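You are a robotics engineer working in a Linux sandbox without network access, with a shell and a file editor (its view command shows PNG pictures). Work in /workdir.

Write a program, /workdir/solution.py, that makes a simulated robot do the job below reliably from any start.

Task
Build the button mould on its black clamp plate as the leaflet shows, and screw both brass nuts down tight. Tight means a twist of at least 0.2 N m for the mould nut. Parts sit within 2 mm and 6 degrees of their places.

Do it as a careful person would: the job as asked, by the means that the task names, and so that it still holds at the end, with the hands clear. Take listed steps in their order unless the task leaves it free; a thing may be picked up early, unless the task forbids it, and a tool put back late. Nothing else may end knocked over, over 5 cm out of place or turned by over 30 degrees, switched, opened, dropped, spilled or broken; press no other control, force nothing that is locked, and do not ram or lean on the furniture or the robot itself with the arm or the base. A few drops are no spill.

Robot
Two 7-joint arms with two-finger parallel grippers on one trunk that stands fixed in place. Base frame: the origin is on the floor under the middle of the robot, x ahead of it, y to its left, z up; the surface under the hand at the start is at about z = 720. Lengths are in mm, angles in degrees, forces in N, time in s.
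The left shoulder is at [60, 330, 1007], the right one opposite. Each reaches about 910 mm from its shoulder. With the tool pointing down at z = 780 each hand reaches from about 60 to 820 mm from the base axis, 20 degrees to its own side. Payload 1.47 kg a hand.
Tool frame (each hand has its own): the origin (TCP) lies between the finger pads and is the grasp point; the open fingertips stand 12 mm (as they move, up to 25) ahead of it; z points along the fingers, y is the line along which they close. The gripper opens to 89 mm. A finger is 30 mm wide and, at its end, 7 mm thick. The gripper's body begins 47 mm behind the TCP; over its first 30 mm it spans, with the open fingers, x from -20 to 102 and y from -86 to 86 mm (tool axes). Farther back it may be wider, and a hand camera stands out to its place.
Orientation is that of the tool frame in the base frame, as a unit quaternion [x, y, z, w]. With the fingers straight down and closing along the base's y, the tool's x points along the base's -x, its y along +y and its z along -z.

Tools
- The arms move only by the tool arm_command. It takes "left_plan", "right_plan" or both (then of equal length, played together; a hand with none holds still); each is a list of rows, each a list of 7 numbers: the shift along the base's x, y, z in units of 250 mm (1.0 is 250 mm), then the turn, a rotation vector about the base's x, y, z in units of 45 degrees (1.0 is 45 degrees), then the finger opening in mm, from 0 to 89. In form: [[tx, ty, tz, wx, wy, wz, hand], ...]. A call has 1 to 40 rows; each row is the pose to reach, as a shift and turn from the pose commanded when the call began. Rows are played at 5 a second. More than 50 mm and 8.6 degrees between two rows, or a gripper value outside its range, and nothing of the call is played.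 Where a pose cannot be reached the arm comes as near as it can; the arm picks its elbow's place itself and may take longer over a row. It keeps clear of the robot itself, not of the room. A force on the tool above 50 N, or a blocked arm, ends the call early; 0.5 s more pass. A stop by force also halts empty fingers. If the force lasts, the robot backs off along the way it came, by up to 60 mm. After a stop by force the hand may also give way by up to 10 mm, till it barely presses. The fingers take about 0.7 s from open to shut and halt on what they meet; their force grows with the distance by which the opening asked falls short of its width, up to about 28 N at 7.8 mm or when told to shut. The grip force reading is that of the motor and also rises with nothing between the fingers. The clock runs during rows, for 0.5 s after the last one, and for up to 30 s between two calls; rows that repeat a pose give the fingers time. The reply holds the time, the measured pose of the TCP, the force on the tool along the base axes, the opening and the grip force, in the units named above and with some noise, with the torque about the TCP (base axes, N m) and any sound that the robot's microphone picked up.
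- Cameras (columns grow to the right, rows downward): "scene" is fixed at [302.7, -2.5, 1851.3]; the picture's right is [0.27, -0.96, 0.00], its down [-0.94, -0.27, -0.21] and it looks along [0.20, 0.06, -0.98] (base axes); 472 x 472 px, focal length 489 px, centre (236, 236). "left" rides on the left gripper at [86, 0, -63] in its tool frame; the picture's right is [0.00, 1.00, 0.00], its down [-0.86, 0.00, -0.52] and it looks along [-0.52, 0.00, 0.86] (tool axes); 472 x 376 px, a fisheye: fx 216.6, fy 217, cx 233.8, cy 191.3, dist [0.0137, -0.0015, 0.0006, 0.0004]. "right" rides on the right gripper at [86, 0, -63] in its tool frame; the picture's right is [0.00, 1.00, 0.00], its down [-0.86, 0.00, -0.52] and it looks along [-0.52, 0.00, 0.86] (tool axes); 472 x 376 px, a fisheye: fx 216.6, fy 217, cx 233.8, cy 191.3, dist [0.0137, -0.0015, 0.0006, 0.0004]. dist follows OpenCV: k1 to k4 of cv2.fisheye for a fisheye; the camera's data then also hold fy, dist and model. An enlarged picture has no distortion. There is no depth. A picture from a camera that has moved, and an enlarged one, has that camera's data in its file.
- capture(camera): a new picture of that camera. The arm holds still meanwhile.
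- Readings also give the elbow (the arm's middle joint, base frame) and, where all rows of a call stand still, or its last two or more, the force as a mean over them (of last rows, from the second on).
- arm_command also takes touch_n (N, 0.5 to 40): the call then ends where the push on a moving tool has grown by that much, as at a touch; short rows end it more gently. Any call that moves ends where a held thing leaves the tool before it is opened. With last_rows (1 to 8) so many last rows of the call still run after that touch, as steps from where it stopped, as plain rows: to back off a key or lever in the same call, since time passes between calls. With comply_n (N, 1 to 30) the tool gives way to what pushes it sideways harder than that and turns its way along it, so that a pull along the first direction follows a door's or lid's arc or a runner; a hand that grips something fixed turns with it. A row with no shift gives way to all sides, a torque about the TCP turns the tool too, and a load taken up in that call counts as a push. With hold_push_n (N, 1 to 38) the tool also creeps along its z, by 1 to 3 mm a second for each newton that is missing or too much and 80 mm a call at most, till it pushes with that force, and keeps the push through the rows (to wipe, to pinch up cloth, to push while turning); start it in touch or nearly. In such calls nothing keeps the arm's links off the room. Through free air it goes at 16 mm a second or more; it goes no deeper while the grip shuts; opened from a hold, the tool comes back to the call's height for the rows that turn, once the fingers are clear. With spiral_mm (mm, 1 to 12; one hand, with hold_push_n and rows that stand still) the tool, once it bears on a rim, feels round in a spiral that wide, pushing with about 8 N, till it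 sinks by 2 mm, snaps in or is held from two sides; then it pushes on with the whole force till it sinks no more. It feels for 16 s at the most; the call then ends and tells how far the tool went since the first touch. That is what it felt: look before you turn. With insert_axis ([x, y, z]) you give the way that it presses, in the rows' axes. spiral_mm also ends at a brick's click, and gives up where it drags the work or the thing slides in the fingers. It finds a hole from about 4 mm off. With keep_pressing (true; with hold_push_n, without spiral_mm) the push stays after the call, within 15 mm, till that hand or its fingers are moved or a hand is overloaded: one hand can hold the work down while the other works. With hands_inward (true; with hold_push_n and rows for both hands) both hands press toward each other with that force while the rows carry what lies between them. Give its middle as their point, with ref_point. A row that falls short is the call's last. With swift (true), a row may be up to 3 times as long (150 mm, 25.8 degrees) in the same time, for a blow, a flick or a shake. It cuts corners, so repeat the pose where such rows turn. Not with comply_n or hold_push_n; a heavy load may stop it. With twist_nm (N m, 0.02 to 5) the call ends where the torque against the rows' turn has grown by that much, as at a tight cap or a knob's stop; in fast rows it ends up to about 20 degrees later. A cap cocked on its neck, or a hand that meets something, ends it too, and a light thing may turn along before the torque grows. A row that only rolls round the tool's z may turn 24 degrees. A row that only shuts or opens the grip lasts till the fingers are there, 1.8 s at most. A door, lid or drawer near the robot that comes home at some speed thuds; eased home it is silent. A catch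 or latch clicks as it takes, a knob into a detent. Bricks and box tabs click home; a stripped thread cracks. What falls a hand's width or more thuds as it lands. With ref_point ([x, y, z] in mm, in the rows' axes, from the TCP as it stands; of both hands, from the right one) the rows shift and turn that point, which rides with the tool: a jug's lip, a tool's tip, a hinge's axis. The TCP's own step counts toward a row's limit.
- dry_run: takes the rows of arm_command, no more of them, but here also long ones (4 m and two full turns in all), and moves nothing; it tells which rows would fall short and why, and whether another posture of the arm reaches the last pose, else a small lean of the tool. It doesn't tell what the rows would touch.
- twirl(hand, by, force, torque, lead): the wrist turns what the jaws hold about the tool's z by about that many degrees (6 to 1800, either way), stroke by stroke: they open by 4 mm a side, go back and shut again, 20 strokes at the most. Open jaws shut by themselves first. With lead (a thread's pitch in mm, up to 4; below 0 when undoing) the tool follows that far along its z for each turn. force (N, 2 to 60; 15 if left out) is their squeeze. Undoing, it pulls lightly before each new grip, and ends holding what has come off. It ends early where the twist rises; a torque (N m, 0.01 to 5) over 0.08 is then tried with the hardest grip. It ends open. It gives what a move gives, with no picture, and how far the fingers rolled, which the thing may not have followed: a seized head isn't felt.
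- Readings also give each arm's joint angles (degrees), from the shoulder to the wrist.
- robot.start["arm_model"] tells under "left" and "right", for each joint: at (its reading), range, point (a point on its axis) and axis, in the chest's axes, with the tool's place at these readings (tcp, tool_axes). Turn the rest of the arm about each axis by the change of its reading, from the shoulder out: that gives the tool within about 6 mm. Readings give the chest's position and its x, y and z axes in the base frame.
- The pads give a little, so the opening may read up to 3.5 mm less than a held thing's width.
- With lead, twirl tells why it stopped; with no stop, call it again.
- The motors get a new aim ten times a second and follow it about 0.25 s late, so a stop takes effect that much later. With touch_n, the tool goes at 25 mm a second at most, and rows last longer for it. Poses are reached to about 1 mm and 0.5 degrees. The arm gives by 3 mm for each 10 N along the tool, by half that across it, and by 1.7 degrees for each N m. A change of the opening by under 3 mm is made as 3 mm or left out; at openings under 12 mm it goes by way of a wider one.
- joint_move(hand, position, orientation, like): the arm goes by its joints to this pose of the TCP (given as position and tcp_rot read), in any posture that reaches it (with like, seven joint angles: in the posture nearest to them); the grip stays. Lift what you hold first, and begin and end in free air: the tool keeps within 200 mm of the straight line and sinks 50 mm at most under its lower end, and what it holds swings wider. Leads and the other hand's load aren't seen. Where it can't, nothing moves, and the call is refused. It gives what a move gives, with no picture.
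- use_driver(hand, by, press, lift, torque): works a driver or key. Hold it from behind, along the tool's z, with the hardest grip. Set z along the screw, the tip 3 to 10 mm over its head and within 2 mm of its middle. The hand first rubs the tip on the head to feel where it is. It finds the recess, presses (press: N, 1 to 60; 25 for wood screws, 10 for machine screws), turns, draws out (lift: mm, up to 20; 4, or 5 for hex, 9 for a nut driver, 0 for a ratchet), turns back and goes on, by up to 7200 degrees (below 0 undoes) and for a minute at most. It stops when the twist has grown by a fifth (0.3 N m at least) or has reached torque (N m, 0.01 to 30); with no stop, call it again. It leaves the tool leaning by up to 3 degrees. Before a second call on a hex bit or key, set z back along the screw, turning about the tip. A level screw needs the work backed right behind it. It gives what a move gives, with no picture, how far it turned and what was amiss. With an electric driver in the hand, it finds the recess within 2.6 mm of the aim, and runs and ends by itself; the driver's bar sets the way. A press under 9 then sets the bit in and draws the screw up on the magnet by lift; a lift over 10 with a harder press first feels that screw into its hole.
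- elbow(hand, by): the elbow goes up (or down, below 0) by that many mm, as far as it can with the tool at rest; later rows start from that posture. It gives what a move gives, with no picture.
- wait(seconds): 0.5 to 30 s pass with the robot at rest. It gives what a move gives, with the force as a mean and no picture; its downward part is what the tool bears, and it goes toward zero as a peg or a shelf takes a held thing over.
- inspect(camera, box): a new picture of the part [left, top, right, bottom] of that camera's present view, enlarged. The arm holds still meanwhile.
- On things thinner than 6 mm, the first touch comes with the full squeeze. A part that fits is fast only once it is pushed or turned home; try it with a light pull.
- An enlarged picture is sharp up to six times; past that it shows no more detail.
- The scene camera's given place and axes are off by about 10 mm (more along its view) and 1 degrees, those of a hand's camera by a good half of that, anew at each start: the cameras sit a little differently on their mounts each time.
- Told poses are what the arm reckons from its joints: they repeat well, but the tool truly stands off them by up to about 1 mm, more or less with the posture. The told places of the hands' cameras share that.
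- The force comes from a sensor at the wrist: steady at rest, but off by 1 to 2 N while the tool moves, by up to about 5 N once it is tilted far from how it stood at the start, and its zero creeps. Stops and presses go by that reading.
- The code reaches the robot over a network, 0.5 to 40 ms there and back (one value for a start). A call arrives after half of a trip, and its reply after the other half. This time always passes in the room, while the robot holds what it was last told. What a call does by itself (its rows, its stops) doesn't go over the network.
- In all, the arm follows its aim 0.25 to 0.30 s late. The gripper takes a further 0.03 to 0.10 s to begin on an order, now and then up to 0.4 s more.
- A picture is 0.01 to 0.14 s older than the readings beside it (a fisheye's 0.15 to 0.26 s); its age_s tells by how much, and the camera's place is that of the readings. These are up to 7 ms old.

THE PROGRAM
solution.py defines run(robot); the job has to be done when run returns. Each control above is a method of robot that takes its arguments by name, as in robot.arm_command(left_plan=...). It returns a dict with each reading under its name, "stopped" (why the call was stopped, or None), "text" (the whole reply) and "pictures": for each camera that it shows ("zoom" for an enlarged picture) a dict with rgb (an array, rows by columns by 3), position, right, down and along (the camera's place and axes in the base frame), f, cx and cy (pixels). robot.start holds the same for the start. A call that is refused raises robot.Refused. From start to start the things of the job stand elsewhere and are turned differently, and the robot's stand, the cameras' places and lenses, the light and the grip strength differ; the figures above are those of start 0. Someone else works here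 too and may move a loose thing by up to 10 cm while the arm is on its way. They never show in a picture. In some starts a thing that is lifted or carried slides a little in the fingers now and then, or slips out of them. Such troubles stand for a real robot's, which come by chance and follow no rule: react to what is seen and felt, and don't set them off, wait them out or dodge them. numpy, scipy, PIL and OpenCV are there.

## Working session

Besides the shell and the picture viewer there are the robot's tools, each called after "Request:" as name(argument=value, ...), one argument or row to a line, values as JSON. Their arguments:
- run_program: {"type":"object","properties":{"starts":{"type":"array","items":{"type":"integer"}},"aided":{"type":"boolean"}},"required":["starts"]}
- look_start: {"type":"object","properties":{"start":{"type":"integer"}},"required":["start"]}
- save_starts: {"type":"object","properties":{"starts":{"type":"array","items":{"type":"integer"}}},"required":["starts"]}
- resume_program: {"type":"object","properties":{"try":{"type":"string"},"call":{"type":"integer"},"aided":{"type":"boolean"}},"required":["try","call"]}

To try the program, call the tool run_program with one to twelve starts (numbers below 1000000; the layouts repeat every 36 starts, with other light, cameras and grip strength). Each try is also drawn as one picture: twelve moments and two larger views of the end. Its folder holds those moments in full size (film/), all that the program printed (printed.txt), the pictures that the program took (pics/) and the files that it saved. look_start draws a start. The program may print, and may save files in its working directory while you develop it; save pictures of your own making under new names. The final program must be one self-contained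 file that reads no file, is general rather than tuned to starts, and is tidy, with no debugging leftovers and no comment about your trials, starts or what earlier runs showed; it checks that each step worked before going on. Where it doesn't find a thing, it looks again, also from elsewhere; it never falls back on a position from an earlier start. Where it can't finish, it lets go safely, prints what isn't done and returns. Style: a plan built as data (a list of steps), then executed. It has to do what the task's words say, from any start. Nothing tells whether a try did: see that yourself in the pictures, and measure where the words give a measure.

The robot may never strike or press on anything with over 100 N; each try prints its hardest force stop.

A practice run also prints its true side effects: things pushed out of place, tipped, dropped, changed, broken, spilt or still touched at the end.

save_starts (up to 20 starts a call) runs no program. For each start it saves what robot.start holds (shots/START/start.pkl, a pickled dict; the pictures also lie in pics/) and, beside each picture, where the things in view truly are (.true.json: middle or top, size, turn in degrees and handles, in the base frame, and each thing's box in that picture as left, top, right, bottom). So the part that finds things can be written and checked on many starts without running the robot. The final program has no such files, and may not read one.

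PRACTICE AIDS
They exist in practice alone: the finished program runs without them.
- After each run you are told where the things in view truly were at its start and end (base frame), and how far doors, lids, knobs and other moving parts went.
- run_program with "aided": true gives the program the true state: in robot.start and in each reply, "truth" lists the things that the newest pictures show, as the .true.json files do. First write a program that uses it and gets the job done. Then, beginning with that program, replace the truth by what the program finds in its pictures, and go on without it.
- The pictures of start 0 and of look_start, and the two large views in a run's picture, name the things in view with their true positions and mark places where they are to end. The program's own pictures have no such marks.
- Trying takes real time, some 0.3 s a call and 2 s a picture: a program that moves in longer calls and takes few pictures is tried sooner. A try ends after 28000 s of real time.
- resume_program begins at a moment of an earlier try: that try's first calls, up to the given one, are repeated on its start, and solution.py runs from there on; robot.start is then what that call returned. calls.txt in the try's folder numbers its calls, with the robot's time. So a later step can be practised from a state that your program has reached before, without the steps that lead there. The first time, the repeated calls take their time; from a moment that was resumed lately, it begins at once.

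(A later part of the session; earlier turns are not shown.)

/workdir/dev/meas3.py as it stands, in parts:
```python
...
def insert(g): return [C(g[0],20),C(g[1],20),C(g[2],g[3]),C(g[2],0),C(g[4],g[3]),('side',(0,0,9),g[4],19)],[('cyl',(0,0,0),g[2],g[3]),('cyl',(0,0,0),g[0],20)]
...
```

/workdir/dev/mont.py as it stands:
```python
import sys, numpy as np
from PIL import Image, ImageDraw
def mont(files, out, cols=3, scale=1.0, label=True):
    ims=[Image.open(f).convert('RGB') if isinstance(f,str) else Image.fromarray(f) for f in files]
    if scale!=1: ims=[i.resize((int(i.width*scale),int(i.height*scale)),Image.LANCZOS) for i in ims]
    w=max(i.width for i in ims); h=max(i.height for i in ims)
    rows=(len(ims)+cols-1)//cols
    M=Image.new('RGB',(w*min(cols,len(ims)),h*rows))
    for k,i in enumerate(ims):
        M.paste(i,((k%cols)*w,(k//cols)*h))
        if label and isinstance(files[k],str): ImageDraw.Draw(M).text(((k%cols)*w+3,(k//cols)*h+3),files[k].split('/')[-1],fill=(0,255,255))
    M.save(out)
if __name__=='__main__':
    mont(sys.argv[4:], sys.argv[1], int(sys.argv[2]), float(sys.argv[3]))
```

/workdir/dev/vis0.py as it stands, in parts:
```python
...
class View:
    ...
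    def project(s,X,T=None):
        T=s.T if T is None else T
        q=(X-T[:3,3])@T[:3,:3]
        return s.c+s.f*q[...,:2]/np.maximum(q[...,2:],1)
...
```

View /tmp/m.png

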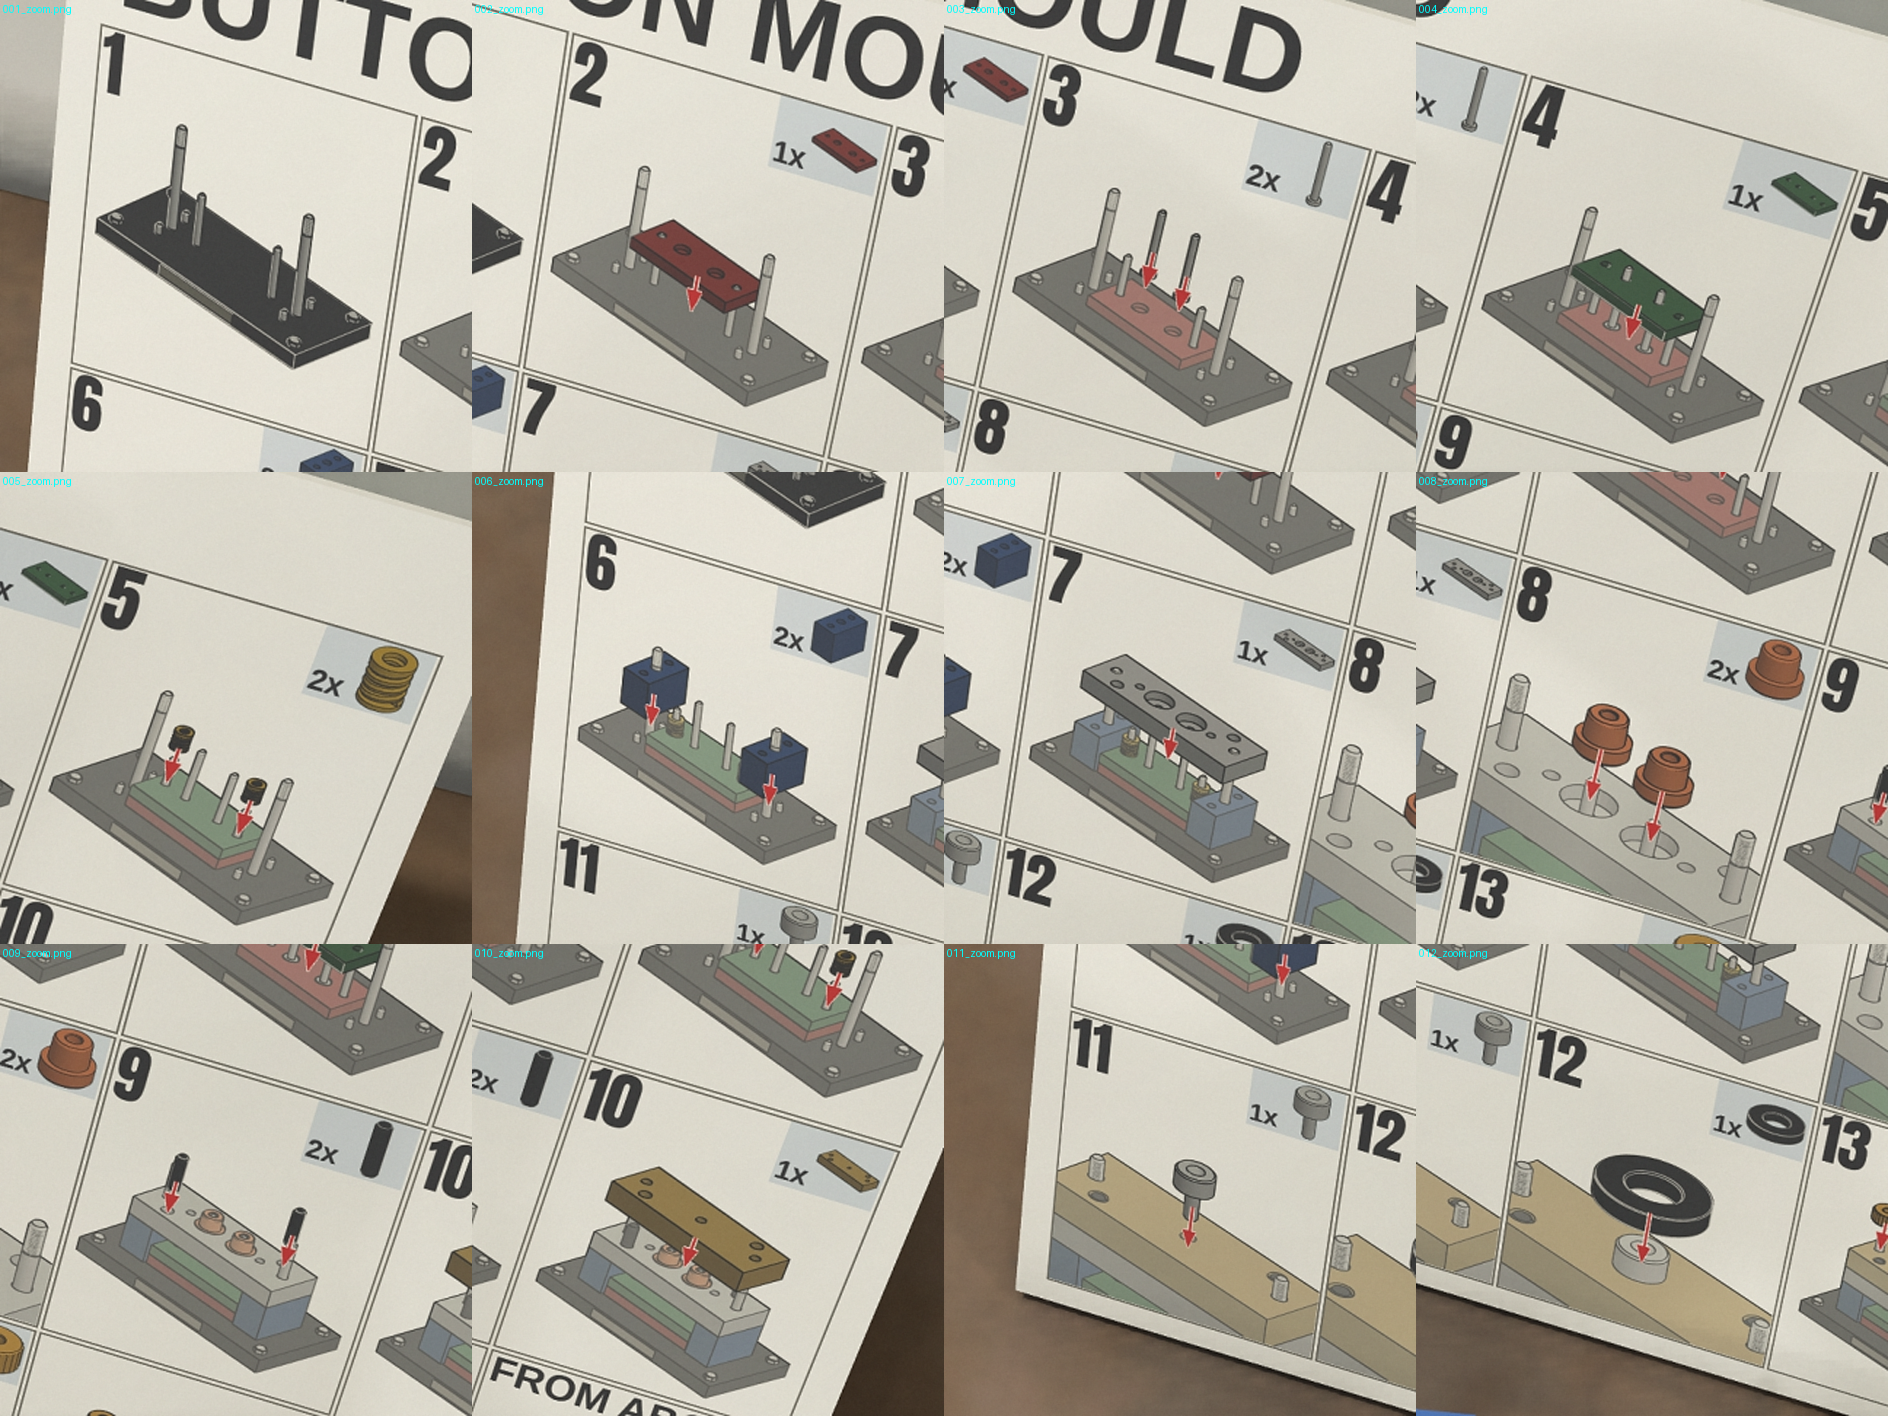

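Request:
run_program(
  starts=[1,2,3,4,5,6,7,8],
  aided=true,
)

```text
start 1: the program ran to its end; ended at 76 s after 83 calls; force stops 0; side effects: none; picture: runs/008_start1/film.png
truly, at the start (base frame, mm): ejector plate middle [381.0, 263.0, 725.0], turned -82.0 degrees; retainer plate middle [348.0, 448.0, 725.0], turned 170.0 degrees; core plate middle [620.0, 387.0, 729.0], turned -80.0 degrees; cavity plate middle [386.0, 59.0, 731.0], turned -82.0 degrees; riser block middle [745.0, 389.0, 738.0], turned -80.0 degrees; return spring middle [466.0, 308.0, 728.0], turned -140.0 degrees; core insert middle [677.0, 57.0, 730.0], turned 115.0 degrees; guide pillar middle [683.0, 136.0, 738.0], turned 146.0 degrees; riser block middle [505.0, 376.0, 738.0], turned -84.0 degrees; return spring middle [789.0, -9.0, 728.0], turned 25.0 degrees; core insert middle [438.0, -99.0, 730.0], turned 71.0 degrees; guide pillar middle [535.0, 283.0, 738.0], turned 75.0 degrees; sprue bush middle [565.0, -248.0, 737.0], turned -108.0 degrees; locating ring middle [700.0, -139.0, 725.0], turned -50.0 degrees; mould nut middle [623.0, -77.0, 727.0], turned 88.0 degrees; mould nut middle [459.0, -255.0, 727.0], turned -4.0 degrees
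truly, at the end (base frame, mm): ejector plate middle [381.0, 263.0, 725.0], turned -82.0 degrees; retainer plate middle [348.0, 448.0, 725.0], turned 170.0 degrees; core plate middle [620.0, 387.0, 729.0], turned -80.0 degrees; cavity plate middle [386.0, 59.0, 731.0], turned -82.0 degrees; riser block middle [745.0, 389.0, 738.0], turned -80.0 degrees; return spring middle [466.0, 308.0, 728.0], turned -140.0 degrees; core insert middle [677.0, 57.0, 730.0], turned 115.0 degrees; guide pillar middle [683.0, 136.0, 738.0], turned 146.0 degrees; riser block middle [505.0, 376.0, 738.0], turned -84.0 degrees; return spring middle [789.0, -9.0, 728.0], turned 25.0 degrees; core insert middle [438.0, -99.0, 730.0], turned 71.0 degrees; guide pillar middle [535.0, 283.0, 738.0], turned 75.0 degrees; sprue bush middle [565.0, -248.0, 737.0], turned -108.0 degrees; locating ring middle [700.0, -139.0, 725.0], turned -50.0 degrees; mould nut middle [623.0, -77.0, 727.0], turned 88.0 degrees; mould nut middle [459.0, -255.0, 727.0], turned -4.0 degrees

start 2: the program ran to its end; ended at 78 s after 82 calls; force stops 0; side effects: none; picture: runs/008_start2/film.png
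truly, at the start (base frame, mm): ejector plate middle [341.0, 48.0, 725.0], turned 178.0 degrees; retainer plate middle [524.0, 405.0, 725.0], turned 15.0 degrees; core plate middle [629.0, 237.0, 729.0], turned -91.0 degrees; cavity plate middle [609.0, -319.0, 731.0], turned -11.0 degrees; riser block middle [768.0, 174.0, 738.0], turned 164.0 degrees; ejector pin middle [735.0, 82.0, 754.0], turned -90.0 degrees; return spring middle [685.0, -186.0, 728.0], turned 30.0 degrees; core insert middle [427.0, -146.0, 730.0], turned -15.0 degrees; guide pillar middle [511.0, 261.0, 738.0], turned -36.0 degrees; riser block middle [708.0, 321.0, 738.0], turned -88.0 degrees; ejector pin middle [735.0, 34.0, 754.0], turned -90.0 degrees; return spring middle [559.0, 343.0, 728.0], turned -100.0 degrees; core insert middle [756.0, -193.0, 730.0], turned -155.0 degrees; guide pillar middle [571.0, 186.0, 738.0], turned -45.0 degrees; sprue bush middle [530.0, -113.0, 737.0], turned -11.0 degrees; locating ring middle [608.0, -193.0, 725.0], turned -73.0 degrees
truly, at the end (base frame, mm): ejector plate middle [341.0, 48.0, 725.0], turned 178.0 degrees; retainer plate middle [524.0, 405.0, 725.0], turned 15.0 degrees; core plate middle [629.0, 237.0, 729.0], turned -91.0 degrees; cavity plate middle [609.0, -319.0, 731.0], turned -11.0 degrees; riser block middle [768.0, 174.0, 738.0], turned 164.0 degrees; ejector pin middle [735.0, 82.0, 754.0], turned -90.0 degrees; return spring middle [685.0, -186.0, 728.0], turned 30.0 degrees; core insert middle [427.0, -146.0, 730.0], turned -15.0 degrees; guide pillar middle [511.0, 261.0, 738.0], turned -36.0 degrees; riser block middle [708.0, 321.0, 738.0], turned -88.0 degrees; ejector pin middle [735.0, 34.0, 754.0], turned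 -90.0 degrees; return spring middle [559.0, 343.0, 728.0], turned -100.0 degrees; core insert middle [756.0, -193.0, 730.0], turned -155.0 degrees; guide pillar middle [571.0, 186.0, 738.0], turned -45.0 degrees; sprue bush middle [530.0, -113.0, 737.0], turned -11.0 degrees; locating ring middle [608.0, -193.0, 725.0], turned -73.0 degrees

start 3: the program ran to its end; ended at 76 s after 82 calls; force stops 0; side effects: none; picture: runs/008_start3/film.png
truly, at the start (base frame, mm): ejector plate middle [492.0, 25.0, 725.0], turned 7.0 degrees; retainer plate middle [726.0, 291.0, 725.0], turned -131.0 degrees; core plate middle [599.0, 260.0, 729.0], turned 80.0 degrees; cavity plate middle [607.0, -361.0, 731.0], turned -159.0 degrees; riser block middle [362.0, 128.0, 738.0], turned 146.0 degrees; ejector pin middle [735.0, -18.0, 754.0], turned -90.0 degrees; return spring middle [488.0, -206.0, 728.0], turned 168.0 degrees; core insert middle [609.0, -248.0, 730.0], turned -13.0 degrees; guide pillar middle [619.0, 39.0, 738.0], turned 98.0 degrees; riser block middle [474.0, 111.0, 738.0], turned -93.0 degrees; ejector pin middle [735.0, -66.0, 754.0], turned -90.0 degrees; return spring middle [400.0, -9.0, 728.0], turned 37.0 degrees; core insert middle [754.0, -412.0, 730.0], turned -15.0 degrees; guide pillar middle [519.0, -121.0, 738.0], turned 82.0 degrees; sprue bush middle [362.0, -376.0, 737.0], turned 9.0 degrees; locating ring middle [436.0, -304.0, 725.0], turned 137.0 degrees
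truly, at the end (base frame, mm): ejector plate middle [492.0, 25.0, 725.0], turned 7.0 degrees; retainer plate middle [726.0, 291.0, 725.0], turned -131.0 degrees; core plate middle [599.0, 260.0, 729.0], turned 80.0 degrees; cavity plate middle [607.0, -361.0, 731.0], turned -159.0 degrees; riser block middle [362.0, 128.0, 738.0], turned 146.0 degrees; ejector pin middle [735.0, -18.0, 754.0], turned -90.0 degrees; return spring middle [488.0, -206.0, 728.0], turned 168.0 degrees; core insert middle [609.0, -248.0, 730.0], turned -13.0 degrees; guide pillar middle [619.0, 39.0, 738.0], turned 98.0 degrees; riser block middle [474.0, 111.0, 738.0], turned -93.0 degrees; ejector pin middle [735.0, -66.0, 754.0], turned -90.0 degrees; return spring middle [400.0, -9.0, 728.0], turned 37.0 degrees; core insert middle [754.0, -412.0, 730.0], turned -15.0 degrees; guide pillar middle [519.0, -121.0, 738.0], turned 82.0 degrees; sprue bush middle [362.0, -376.0, 737.0], turned 9.0 degrees; locating ring middle [436.0, -304.0, 725.0], turned 137.0 degrees

start 4: the program ran to its end; ended at 77 s after 82 calls; force stops 0; side effects: none; picture: runs/008_start4/film.png
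truly, at the start (base frame, mm): ejector plate middle [579.0, 208.0, 725.0], turned -103.0 degrees; retainer plate middle [640.0, 326.0, 725.0], turned -5.0 degrees; core plate middle [708.0, 175.0, 729.0], turned 104.0 degrees; cavity plate middle [590.0, -449.0, 731.0], turned 2.0 degrees; riser block middle [387.0, 98.0, 738.0], turned -84.0 degrees; ejector pin middle [785.0, 32.0, 754.0], turned -90.0 degrees; return spring middle [571.0, -145.0, 728.0], turned 130.0 degrees; core insert middle [790.0, 76.0, 730.0], turned 132.0 degrees; guide pillar middle [585.0, -212.0, 738.0], turned -23.0 degrees; riser block middle [555.0, 22.0, 738.0], turned 179.0 degrees; ejector pin middle [785.0, -16.0, 754.0], turned -90.0 degrees; return spring middle [845.0, 213.0, 728.0], turned 107.0 degrees; core insert middle [512.0, -61.0, 730.0], turned -86.0 degrees; guide pillar middle [696.0, -354.0, 738.0], turned -10.0 degrees; sprue bush middle [455.0, -81.0, 737.0], turned -33.0 degrees; locating ring middle [711.0, -403.0, 725.0], turned 173.0 degrees
truly, at the end (base frame, mm): ejector plate middle [579.0, 208.0, 725.0], turned -103.0 degrees; retainer plate middle [640.0, 326.0, 725.0], turned -5.0 degrees; core plate middle [708.0, 175.0, 729.0], turned 104.0 degrees; cavity plate middle [590.0, -449.0, 731.0], turned 2.0 degrees; riser block middle [387.0, 98.0, 738.0], turned -84.0 degrees; ejector pin middle [785.0, 32.0, 754.0], turned -90.0 degrees; return spring middle [571.0, -145.0, 728.0], turned 130.0 degrees; core insert middle [790.0, 76.0, 730.0], turned 132.0 degrees; guide pillar middle [585.0, -212.0, 738.0], turned -23.0 degrees; riser block middle [555.0, 22.0, 738.0], turned 179.0 degrees; ejector pin middle [785.0, -16.0, 754.0], turned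 -90.0 degrees; return spring middle [845.0, 213.0, 728.0], turned 107.0 degrees; core insert middle [512.0, -61.0, 730.0], turned -86.0 degrees; guide pillar middle [696.0, -354.0, 738.0], turned -10.0 degrees; sprue bush middle [455.0, -81.0, 737.0], turned -33.0 degrees; locating ring middle [711.0, -403.0, 725.0], turned 173.0 degrees

start 5: the program ran to its end; ended at 80 s after 83 calls; force stops 0; side effects: none; picture: runs/008_start5/film.png
truly, at the start (base frame, mm): ejector plate middle [583.0, 272.0, 725.0], turned 175.0 degrees; retainer plate middle [329.0, 326.0, 725.0], turned 100.0 degrees; core plate middle [784.0, 361.0, 729.0], turned 165.0 degrees; cavity plate middle [588.0, -275.0, 731.0], turned -115.0 degrees; riser block middle [677.0, 97.0, 738.0], turned -2.0 degrees; ejector pin middle [735.0, 82.0, 754.0], turned -90.0 degrees; return spring middle [592.0, -141.0, 728.0], turned -117.0 degrees; core insert middle [431.0, -223.0, 730.0], turned -4.0 degrees; guide pillar middle [531.0, 2.0, 738.0], turned 106.0 degrees; riser block middle [561.0, 391.0, 738.0], turned 127.0 degrees; ejector pin middle [735.0, 34.0, 754.0], turned -90.0 degrees; return spring middle [464.0, 24.0, 728.0], turned 143.0 degrees; core insert middle [737.0, 159.0, 730.0], turned -80.0 degrees; guide pillar middle [667.0, -256.0, 738.0], turned 10.0 degrees; sprue bush middle [327.0, -95.0, 737.0], turned 121.0 degrees; locating ring middle [799.0, -252.0, 725.0], turned -74.0 degrees
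truly, at the end (base frame, mm): ejector plate middle [583.0, 272.0, 725.0], turned 175.0 degrees; retainer plate middle [329.0, 326.0, 725.0], turned 100.0 degrees; core plate middle [784.0, 361.0, 729.0], turned 165.0 degrees; cavity plate middle [588.0, -275.0, 731.0], turned -115.0 degrees; riser block middle [677.0, 97.0, 738.0], turned -2.0 degrees; ejector pin middle [735.0, 82.0, 754.0], turned -90.0 degrees; return spring middle [592.0, -141.0, 728.0], turned -117.0 degrees; core insert middle [431.0, -223.0, 730.0], turned -4.0 degrees; guide pillar middle [531.0, 2.0, 738.0], turned 106.0 degrees; riser block middle [561.0, 391.0, 738.0], turned 127.0 degrees; ejector pin middle [735.0, 34.0, 754.0], turned -90.0 degrees; return spring middle [464.0, 24.0, 728.0], turned 143.0 degrees; core insert middle [737.0, 159.0, 730.0], turned -80.0 degrees; guide pillar middle [667.0, -256.0, 738.0], turned 10.0 degrees; sprue bush middle [327.0, -95.0, 737.0], turned 121.0 degrees; locating ring middle [799.0, -252.0, 725.0], turned -74.0 degrees

start 6: the program ran to its end; ended at 76 s after 82 calls; force stops 0; side effects: none; picture: runs/008_start6/film.png
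truly, at the start (base frame, mm): ejector plate middle [509.0, -3.0, 725.0], turned 76.0 degrees; retainer plate middle [513.0, 173.0, 725.0], turned -98.0 degrees; core plate middle [713.0, 147.0, 729.0], turned -70.0 degrees; cavity plate middle [518.0, -181.0, 731.0], turned -14.0 degrees; riser block middle [645.0, 272.0, 738.0], turned -64.0 degrees; ejector pin middle [835.0, -18.0, 754.0], turned -90.0 degrees; return spring middle [575.0, 289.0, 728.0], turned 95.0 degrees; core insert middle [620.0, -10.0, 730.0], turned 119.0 degrees; guide pillar middle [605.0, -115.0, 738.0], turned 178.0 degrees; riser block middle [882.0, 121.0, 738.0], turned -162.0 degrees; ejector pin middle [835.0, -66.0, 754.0], turned -90.0 degrees; return spring middle [701.0, 35.0, 728.0], turned 162.0 degrees; core insert middle [637.0, -187.0, 730.0], turned -82.0 degrees; guide pillar middle [541.0, -335.0, 738.0], turned 136.0 degrees; sprue bush middle [598.0, -350.0, 737.0], turned -126.0 degrees; locating ring middle [743.0, -310.0, 725.0], turned 68.0 degrees
truly, at the end (base frame, mm): ejector plate middle [509.0, -3.0, 725.0], turned 76.0 degrees; retainer plate middle [513.0, 173.0, 725.0], turned -98.0 degrees; core plate middle [713.0, 147.0, 729.0], turned -70.0 degrees; cavity plate middle [518.0, -181.0, 731.0], turned -14.0 degrees; riser block middle [645.0, 272.0, 738.0], turned -64.0 degrees; ejector pin middle [835.0, -18.0, 754.0], turned -90.0 degrees; return spring middle [575.0, 289.0, 728.0], turned 95.0 degrees; core insert middle [620.0, -10.0, 730.0], turned 119.0 degrees; guide pillar middle [605.0, -115.0, 738.0], turned 178.0 degrees; riser block middle [882.0, 121.0, 738.0], turned -162.0 degrees; ejector pin middle [835.0, -66.0, 754.0],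 turned -90.0 degrees; return spring middle [701.0, 35.0, 728.0], turned 162.0 degrees; core insert middle [637.0, -187.0, 730.0], turned -82.0 degrees; guide pillar middle [541.0, -335.0, 738.0], turned 136.0 degrees; sprue bush middle [598.0, -350.0, 737.0], turned -126.0 degrees; locating ring middle [743.0, -310.0, 725.0], turned 68.0 degrees

start 7: the program ran to its end; ended at 77 s after 82 calls; force stops 0; side effects: none; picture: runs/008_start7/film.png
truly, at the start (base frame, mm): ejector plate middle [625.0, 293.0, 725.0], turned 142.0 degrees; retainer plate middle [446.0, 361.0, 725.0], turned 102.0 degrees; core plate middle [515.0, 183.0, 729.0], turned -98.0 degrees; cavity plate middle [594.0, -214.0, 731.0], turned 100.0 degrees; riser block middle [356.0, 162.0, 738.0], turned -26.0 degrees; ejector pin middle [735.0, 82.0, 754.0], turned -90.0 degrees; return spring middle [747.0, 320.0, 728.0], turned 64.0 degrees; core insert middle [692.0, 53.0, 730.0], turned 55.0 degrees; guide pillar middle [687.0, -101.0, 738.0], turned -172.0 degrees; riser block middle [671.0, 166.0, 738.0], turned 93.0 degrees; ejector pin middle [735.0, 34.0, 754.0], turned -90.0 degrees; return spring middle [410.0, 253.0, 728.0], turned -62.0 degrees; core insert middle [702.0, -297.0, 730.0], turned 105.0 degrees; guide pillar middle [734.0, 142.0, 738.0], turned -101.0 degrees; sprue bush middle [612.0, 152.0, 737.0], turned -91.0 degrees; locating ring middle [374.0, -285.0, 725.0], turned -124.0 degrees
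truly, at the end (base frame, mm): ejector plate middle [625.0, 293.0, 725.0], turned 142.0 degrees; retainer plate middle [446.0, 361.0, 725.0], turned 102.0 degrees; core plate middle [515.0, 183.0, 729.0], turned -98.0 degrees; cavity plate middle [594.0, -214.0, 731.0], turned 100.0 degrees; riser block middle [356.0, 162.0, 738.0], turned -26.0 degrees; ejector pin middle [735.0, 82.0, 754.0], turned -90.0 degrees; return spring middle [747.0, 320.0, 728.0], turned 64.0 degrees; core insert middle [692.0, 53.0, 730.0], turned 55.0 degrees; guide pillar middle [687.0, -101.0, 738.0], turned -172.0 degrees; riser block middle [671.0, 166.0, 738.0], turned 93.0 degrees; ejector pin middle [735.0, 34.0, 754.0], turned -90.0 degrees; return spring middle [410.0, 253.0, 728.0], turned -62.0 degrees; core insert middle [702.0, -297.0, 730.0], turned 105.0 degrees; guide pillar middle [734.0, 142.0, 738.0], turned -101.0 degrees; sprue bush middle [612.0, 152.0, 737.0], turned -91.0 degrees; locating ring middle [374.0, -285.0, 725.0], turned -124.0 degrees

start 8: the program ran to its end; ended at 78 s after 83 calls; force stops 0; side effects: none; picture: runs/008_start8/film.png
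truly, at the start (base frame, mm): ejector plate middle [397.0, 195.0, 725.0], turned 53.0 degrees; retainer plate middle [446.0, 481.0, 725.0], turned -149.0 degrees; core plate middle [649.0, 463.0, 729.0], turned 37.0 degrees; cavity plate middle [605.0, -164.0, 731.0], turned 72.0 degrees; riser block middle [721.0, 244.0, 738.0], turned 117.0 degrees; ejector pin middle [735.0, 182.0, 754.0], turned -90.0 degrees; return spring middle [511.0, -179.0, 728.0], turned -50.0 degrees; core insert middle [528.0, -129.0, 730.0], turned -3.0 degrees; guide pillar middle [688.0, 107.0, 738.0], turned -67.0 degrees; riser block middle [692.0, 338.0, 738.0], turned -162.0 degrees; return spring middle [518.0, 86.0, 728.0], turned -99.0 degrees; core insert middle [798.0, -160.0, 730.0], turned -154.0 degrees; guide pillar middle [692.0, -101.0, 738.0], turned -71.0 degrees; sprue bush middle [695.0, -27.0, 737.0], turned 47.0 degrees; locating ring middle [727.0, -254.0, 725.0], turned -169.0 degrees; mould nut middle [680.0, 147.0, 727.0], turned 100.0 degrees
truly, at the end (base frame, mm): ejector plate middle [397.0, 195.0, 725.0], turned 53.0 degrees; retainer plate middle [446.0, 481.0, 725.0], turned -149.0 degrees; core plate middle [649.0, 463.0, 729.0], turned 37.0 degrees; cavity plate middle [605.0, -164.0, 731.0], turned 72.0 degrees; riser block middle [721.0, 244.0, 738.0], turned 117.0 degrees; ejector pin middle [735.0, 182.0, 754.0], turned -90.0 degrees; return spring middle [511.0, -179.0, 728.0], turned -50.0 degrees; core insert middle [528.0, -129.0, 730.0], turned -3.0 degrees; guide pillar middle [688.0, 107.0, 738.0], turned -67.0 degrees; riser block middle [692.0, 338.0, 738.0], turned -162.0 degrees; return spring middle [518.0, 86.0, 728.0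], turned -99.0 degrees; core insert middle [798.0, -160.0, 730.0], turned -154.0 degrees; guide pillar middle [692.0, -101.0, 738.0], turned -71.0 degrees; sprue bush middle [695.0, -27.0, 737.0], turned 47.0 degrees; locating ring middle [727.0, -254.0, 725.0], turned -169.0 degrees; mould nut middle [680.0, 147.0, 727.0], turned 100.0 degrees
```

```bash
cd /workdir && ls runs && python3 - <<'E'
import pickle,sys,glob,numpy as np,cv2
sys.path.insert(0,'dev')
from mont import mont
from vis0 import *
ims=[]
for r in sorted(glob.glob('runs/00[78]_start*')):
    P,T=pickle.load(open(r+'/pics.pkl','rb'))
    xs=np.arange(1000,220,-1.5); ys=np.arange(620,-620,-1.5)
    G=np.stack(np.broadcast_arrays(xs[:,None],ys[None,:],730.),-1)
    out=np.zeros(G.shape,np.uint8); best=np.full(G.shape[:2],1e9)
    for p in P:
        if p['tag']!='survey': continue
        v=View(p); uv=v.project(G).astype(np.float32); d=np.abs(uv-236).max(-1)
        m=(d<best)&(d<234); im=cv2.remap(p['rgb'],uv[...,0],uv[...,1],cv2.INTER_LINEAR); out[m]=im[m]; best[m]=d[m]
    ims.append(out); print(r,len(P))
mont(ims[:6],'/tmp/m.png',2,1.)
E
```

```text
002_start0
003_start0
004_start0
005_start16
006_start0
007_start0
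007_start13
008_start1
008_start2
008_start3
008_start4
008_start5
008_start6
008_start7
008_start8
runs/007_start0 56
runs/007_start13 56
runs/008_start1 56
runs/008_start2 56
runs/008_start3 56
runs/008_start4 56
runs/008_start5 56
runs/008_start6 56
runs/008_start7 56
runs/008_start8 56
```

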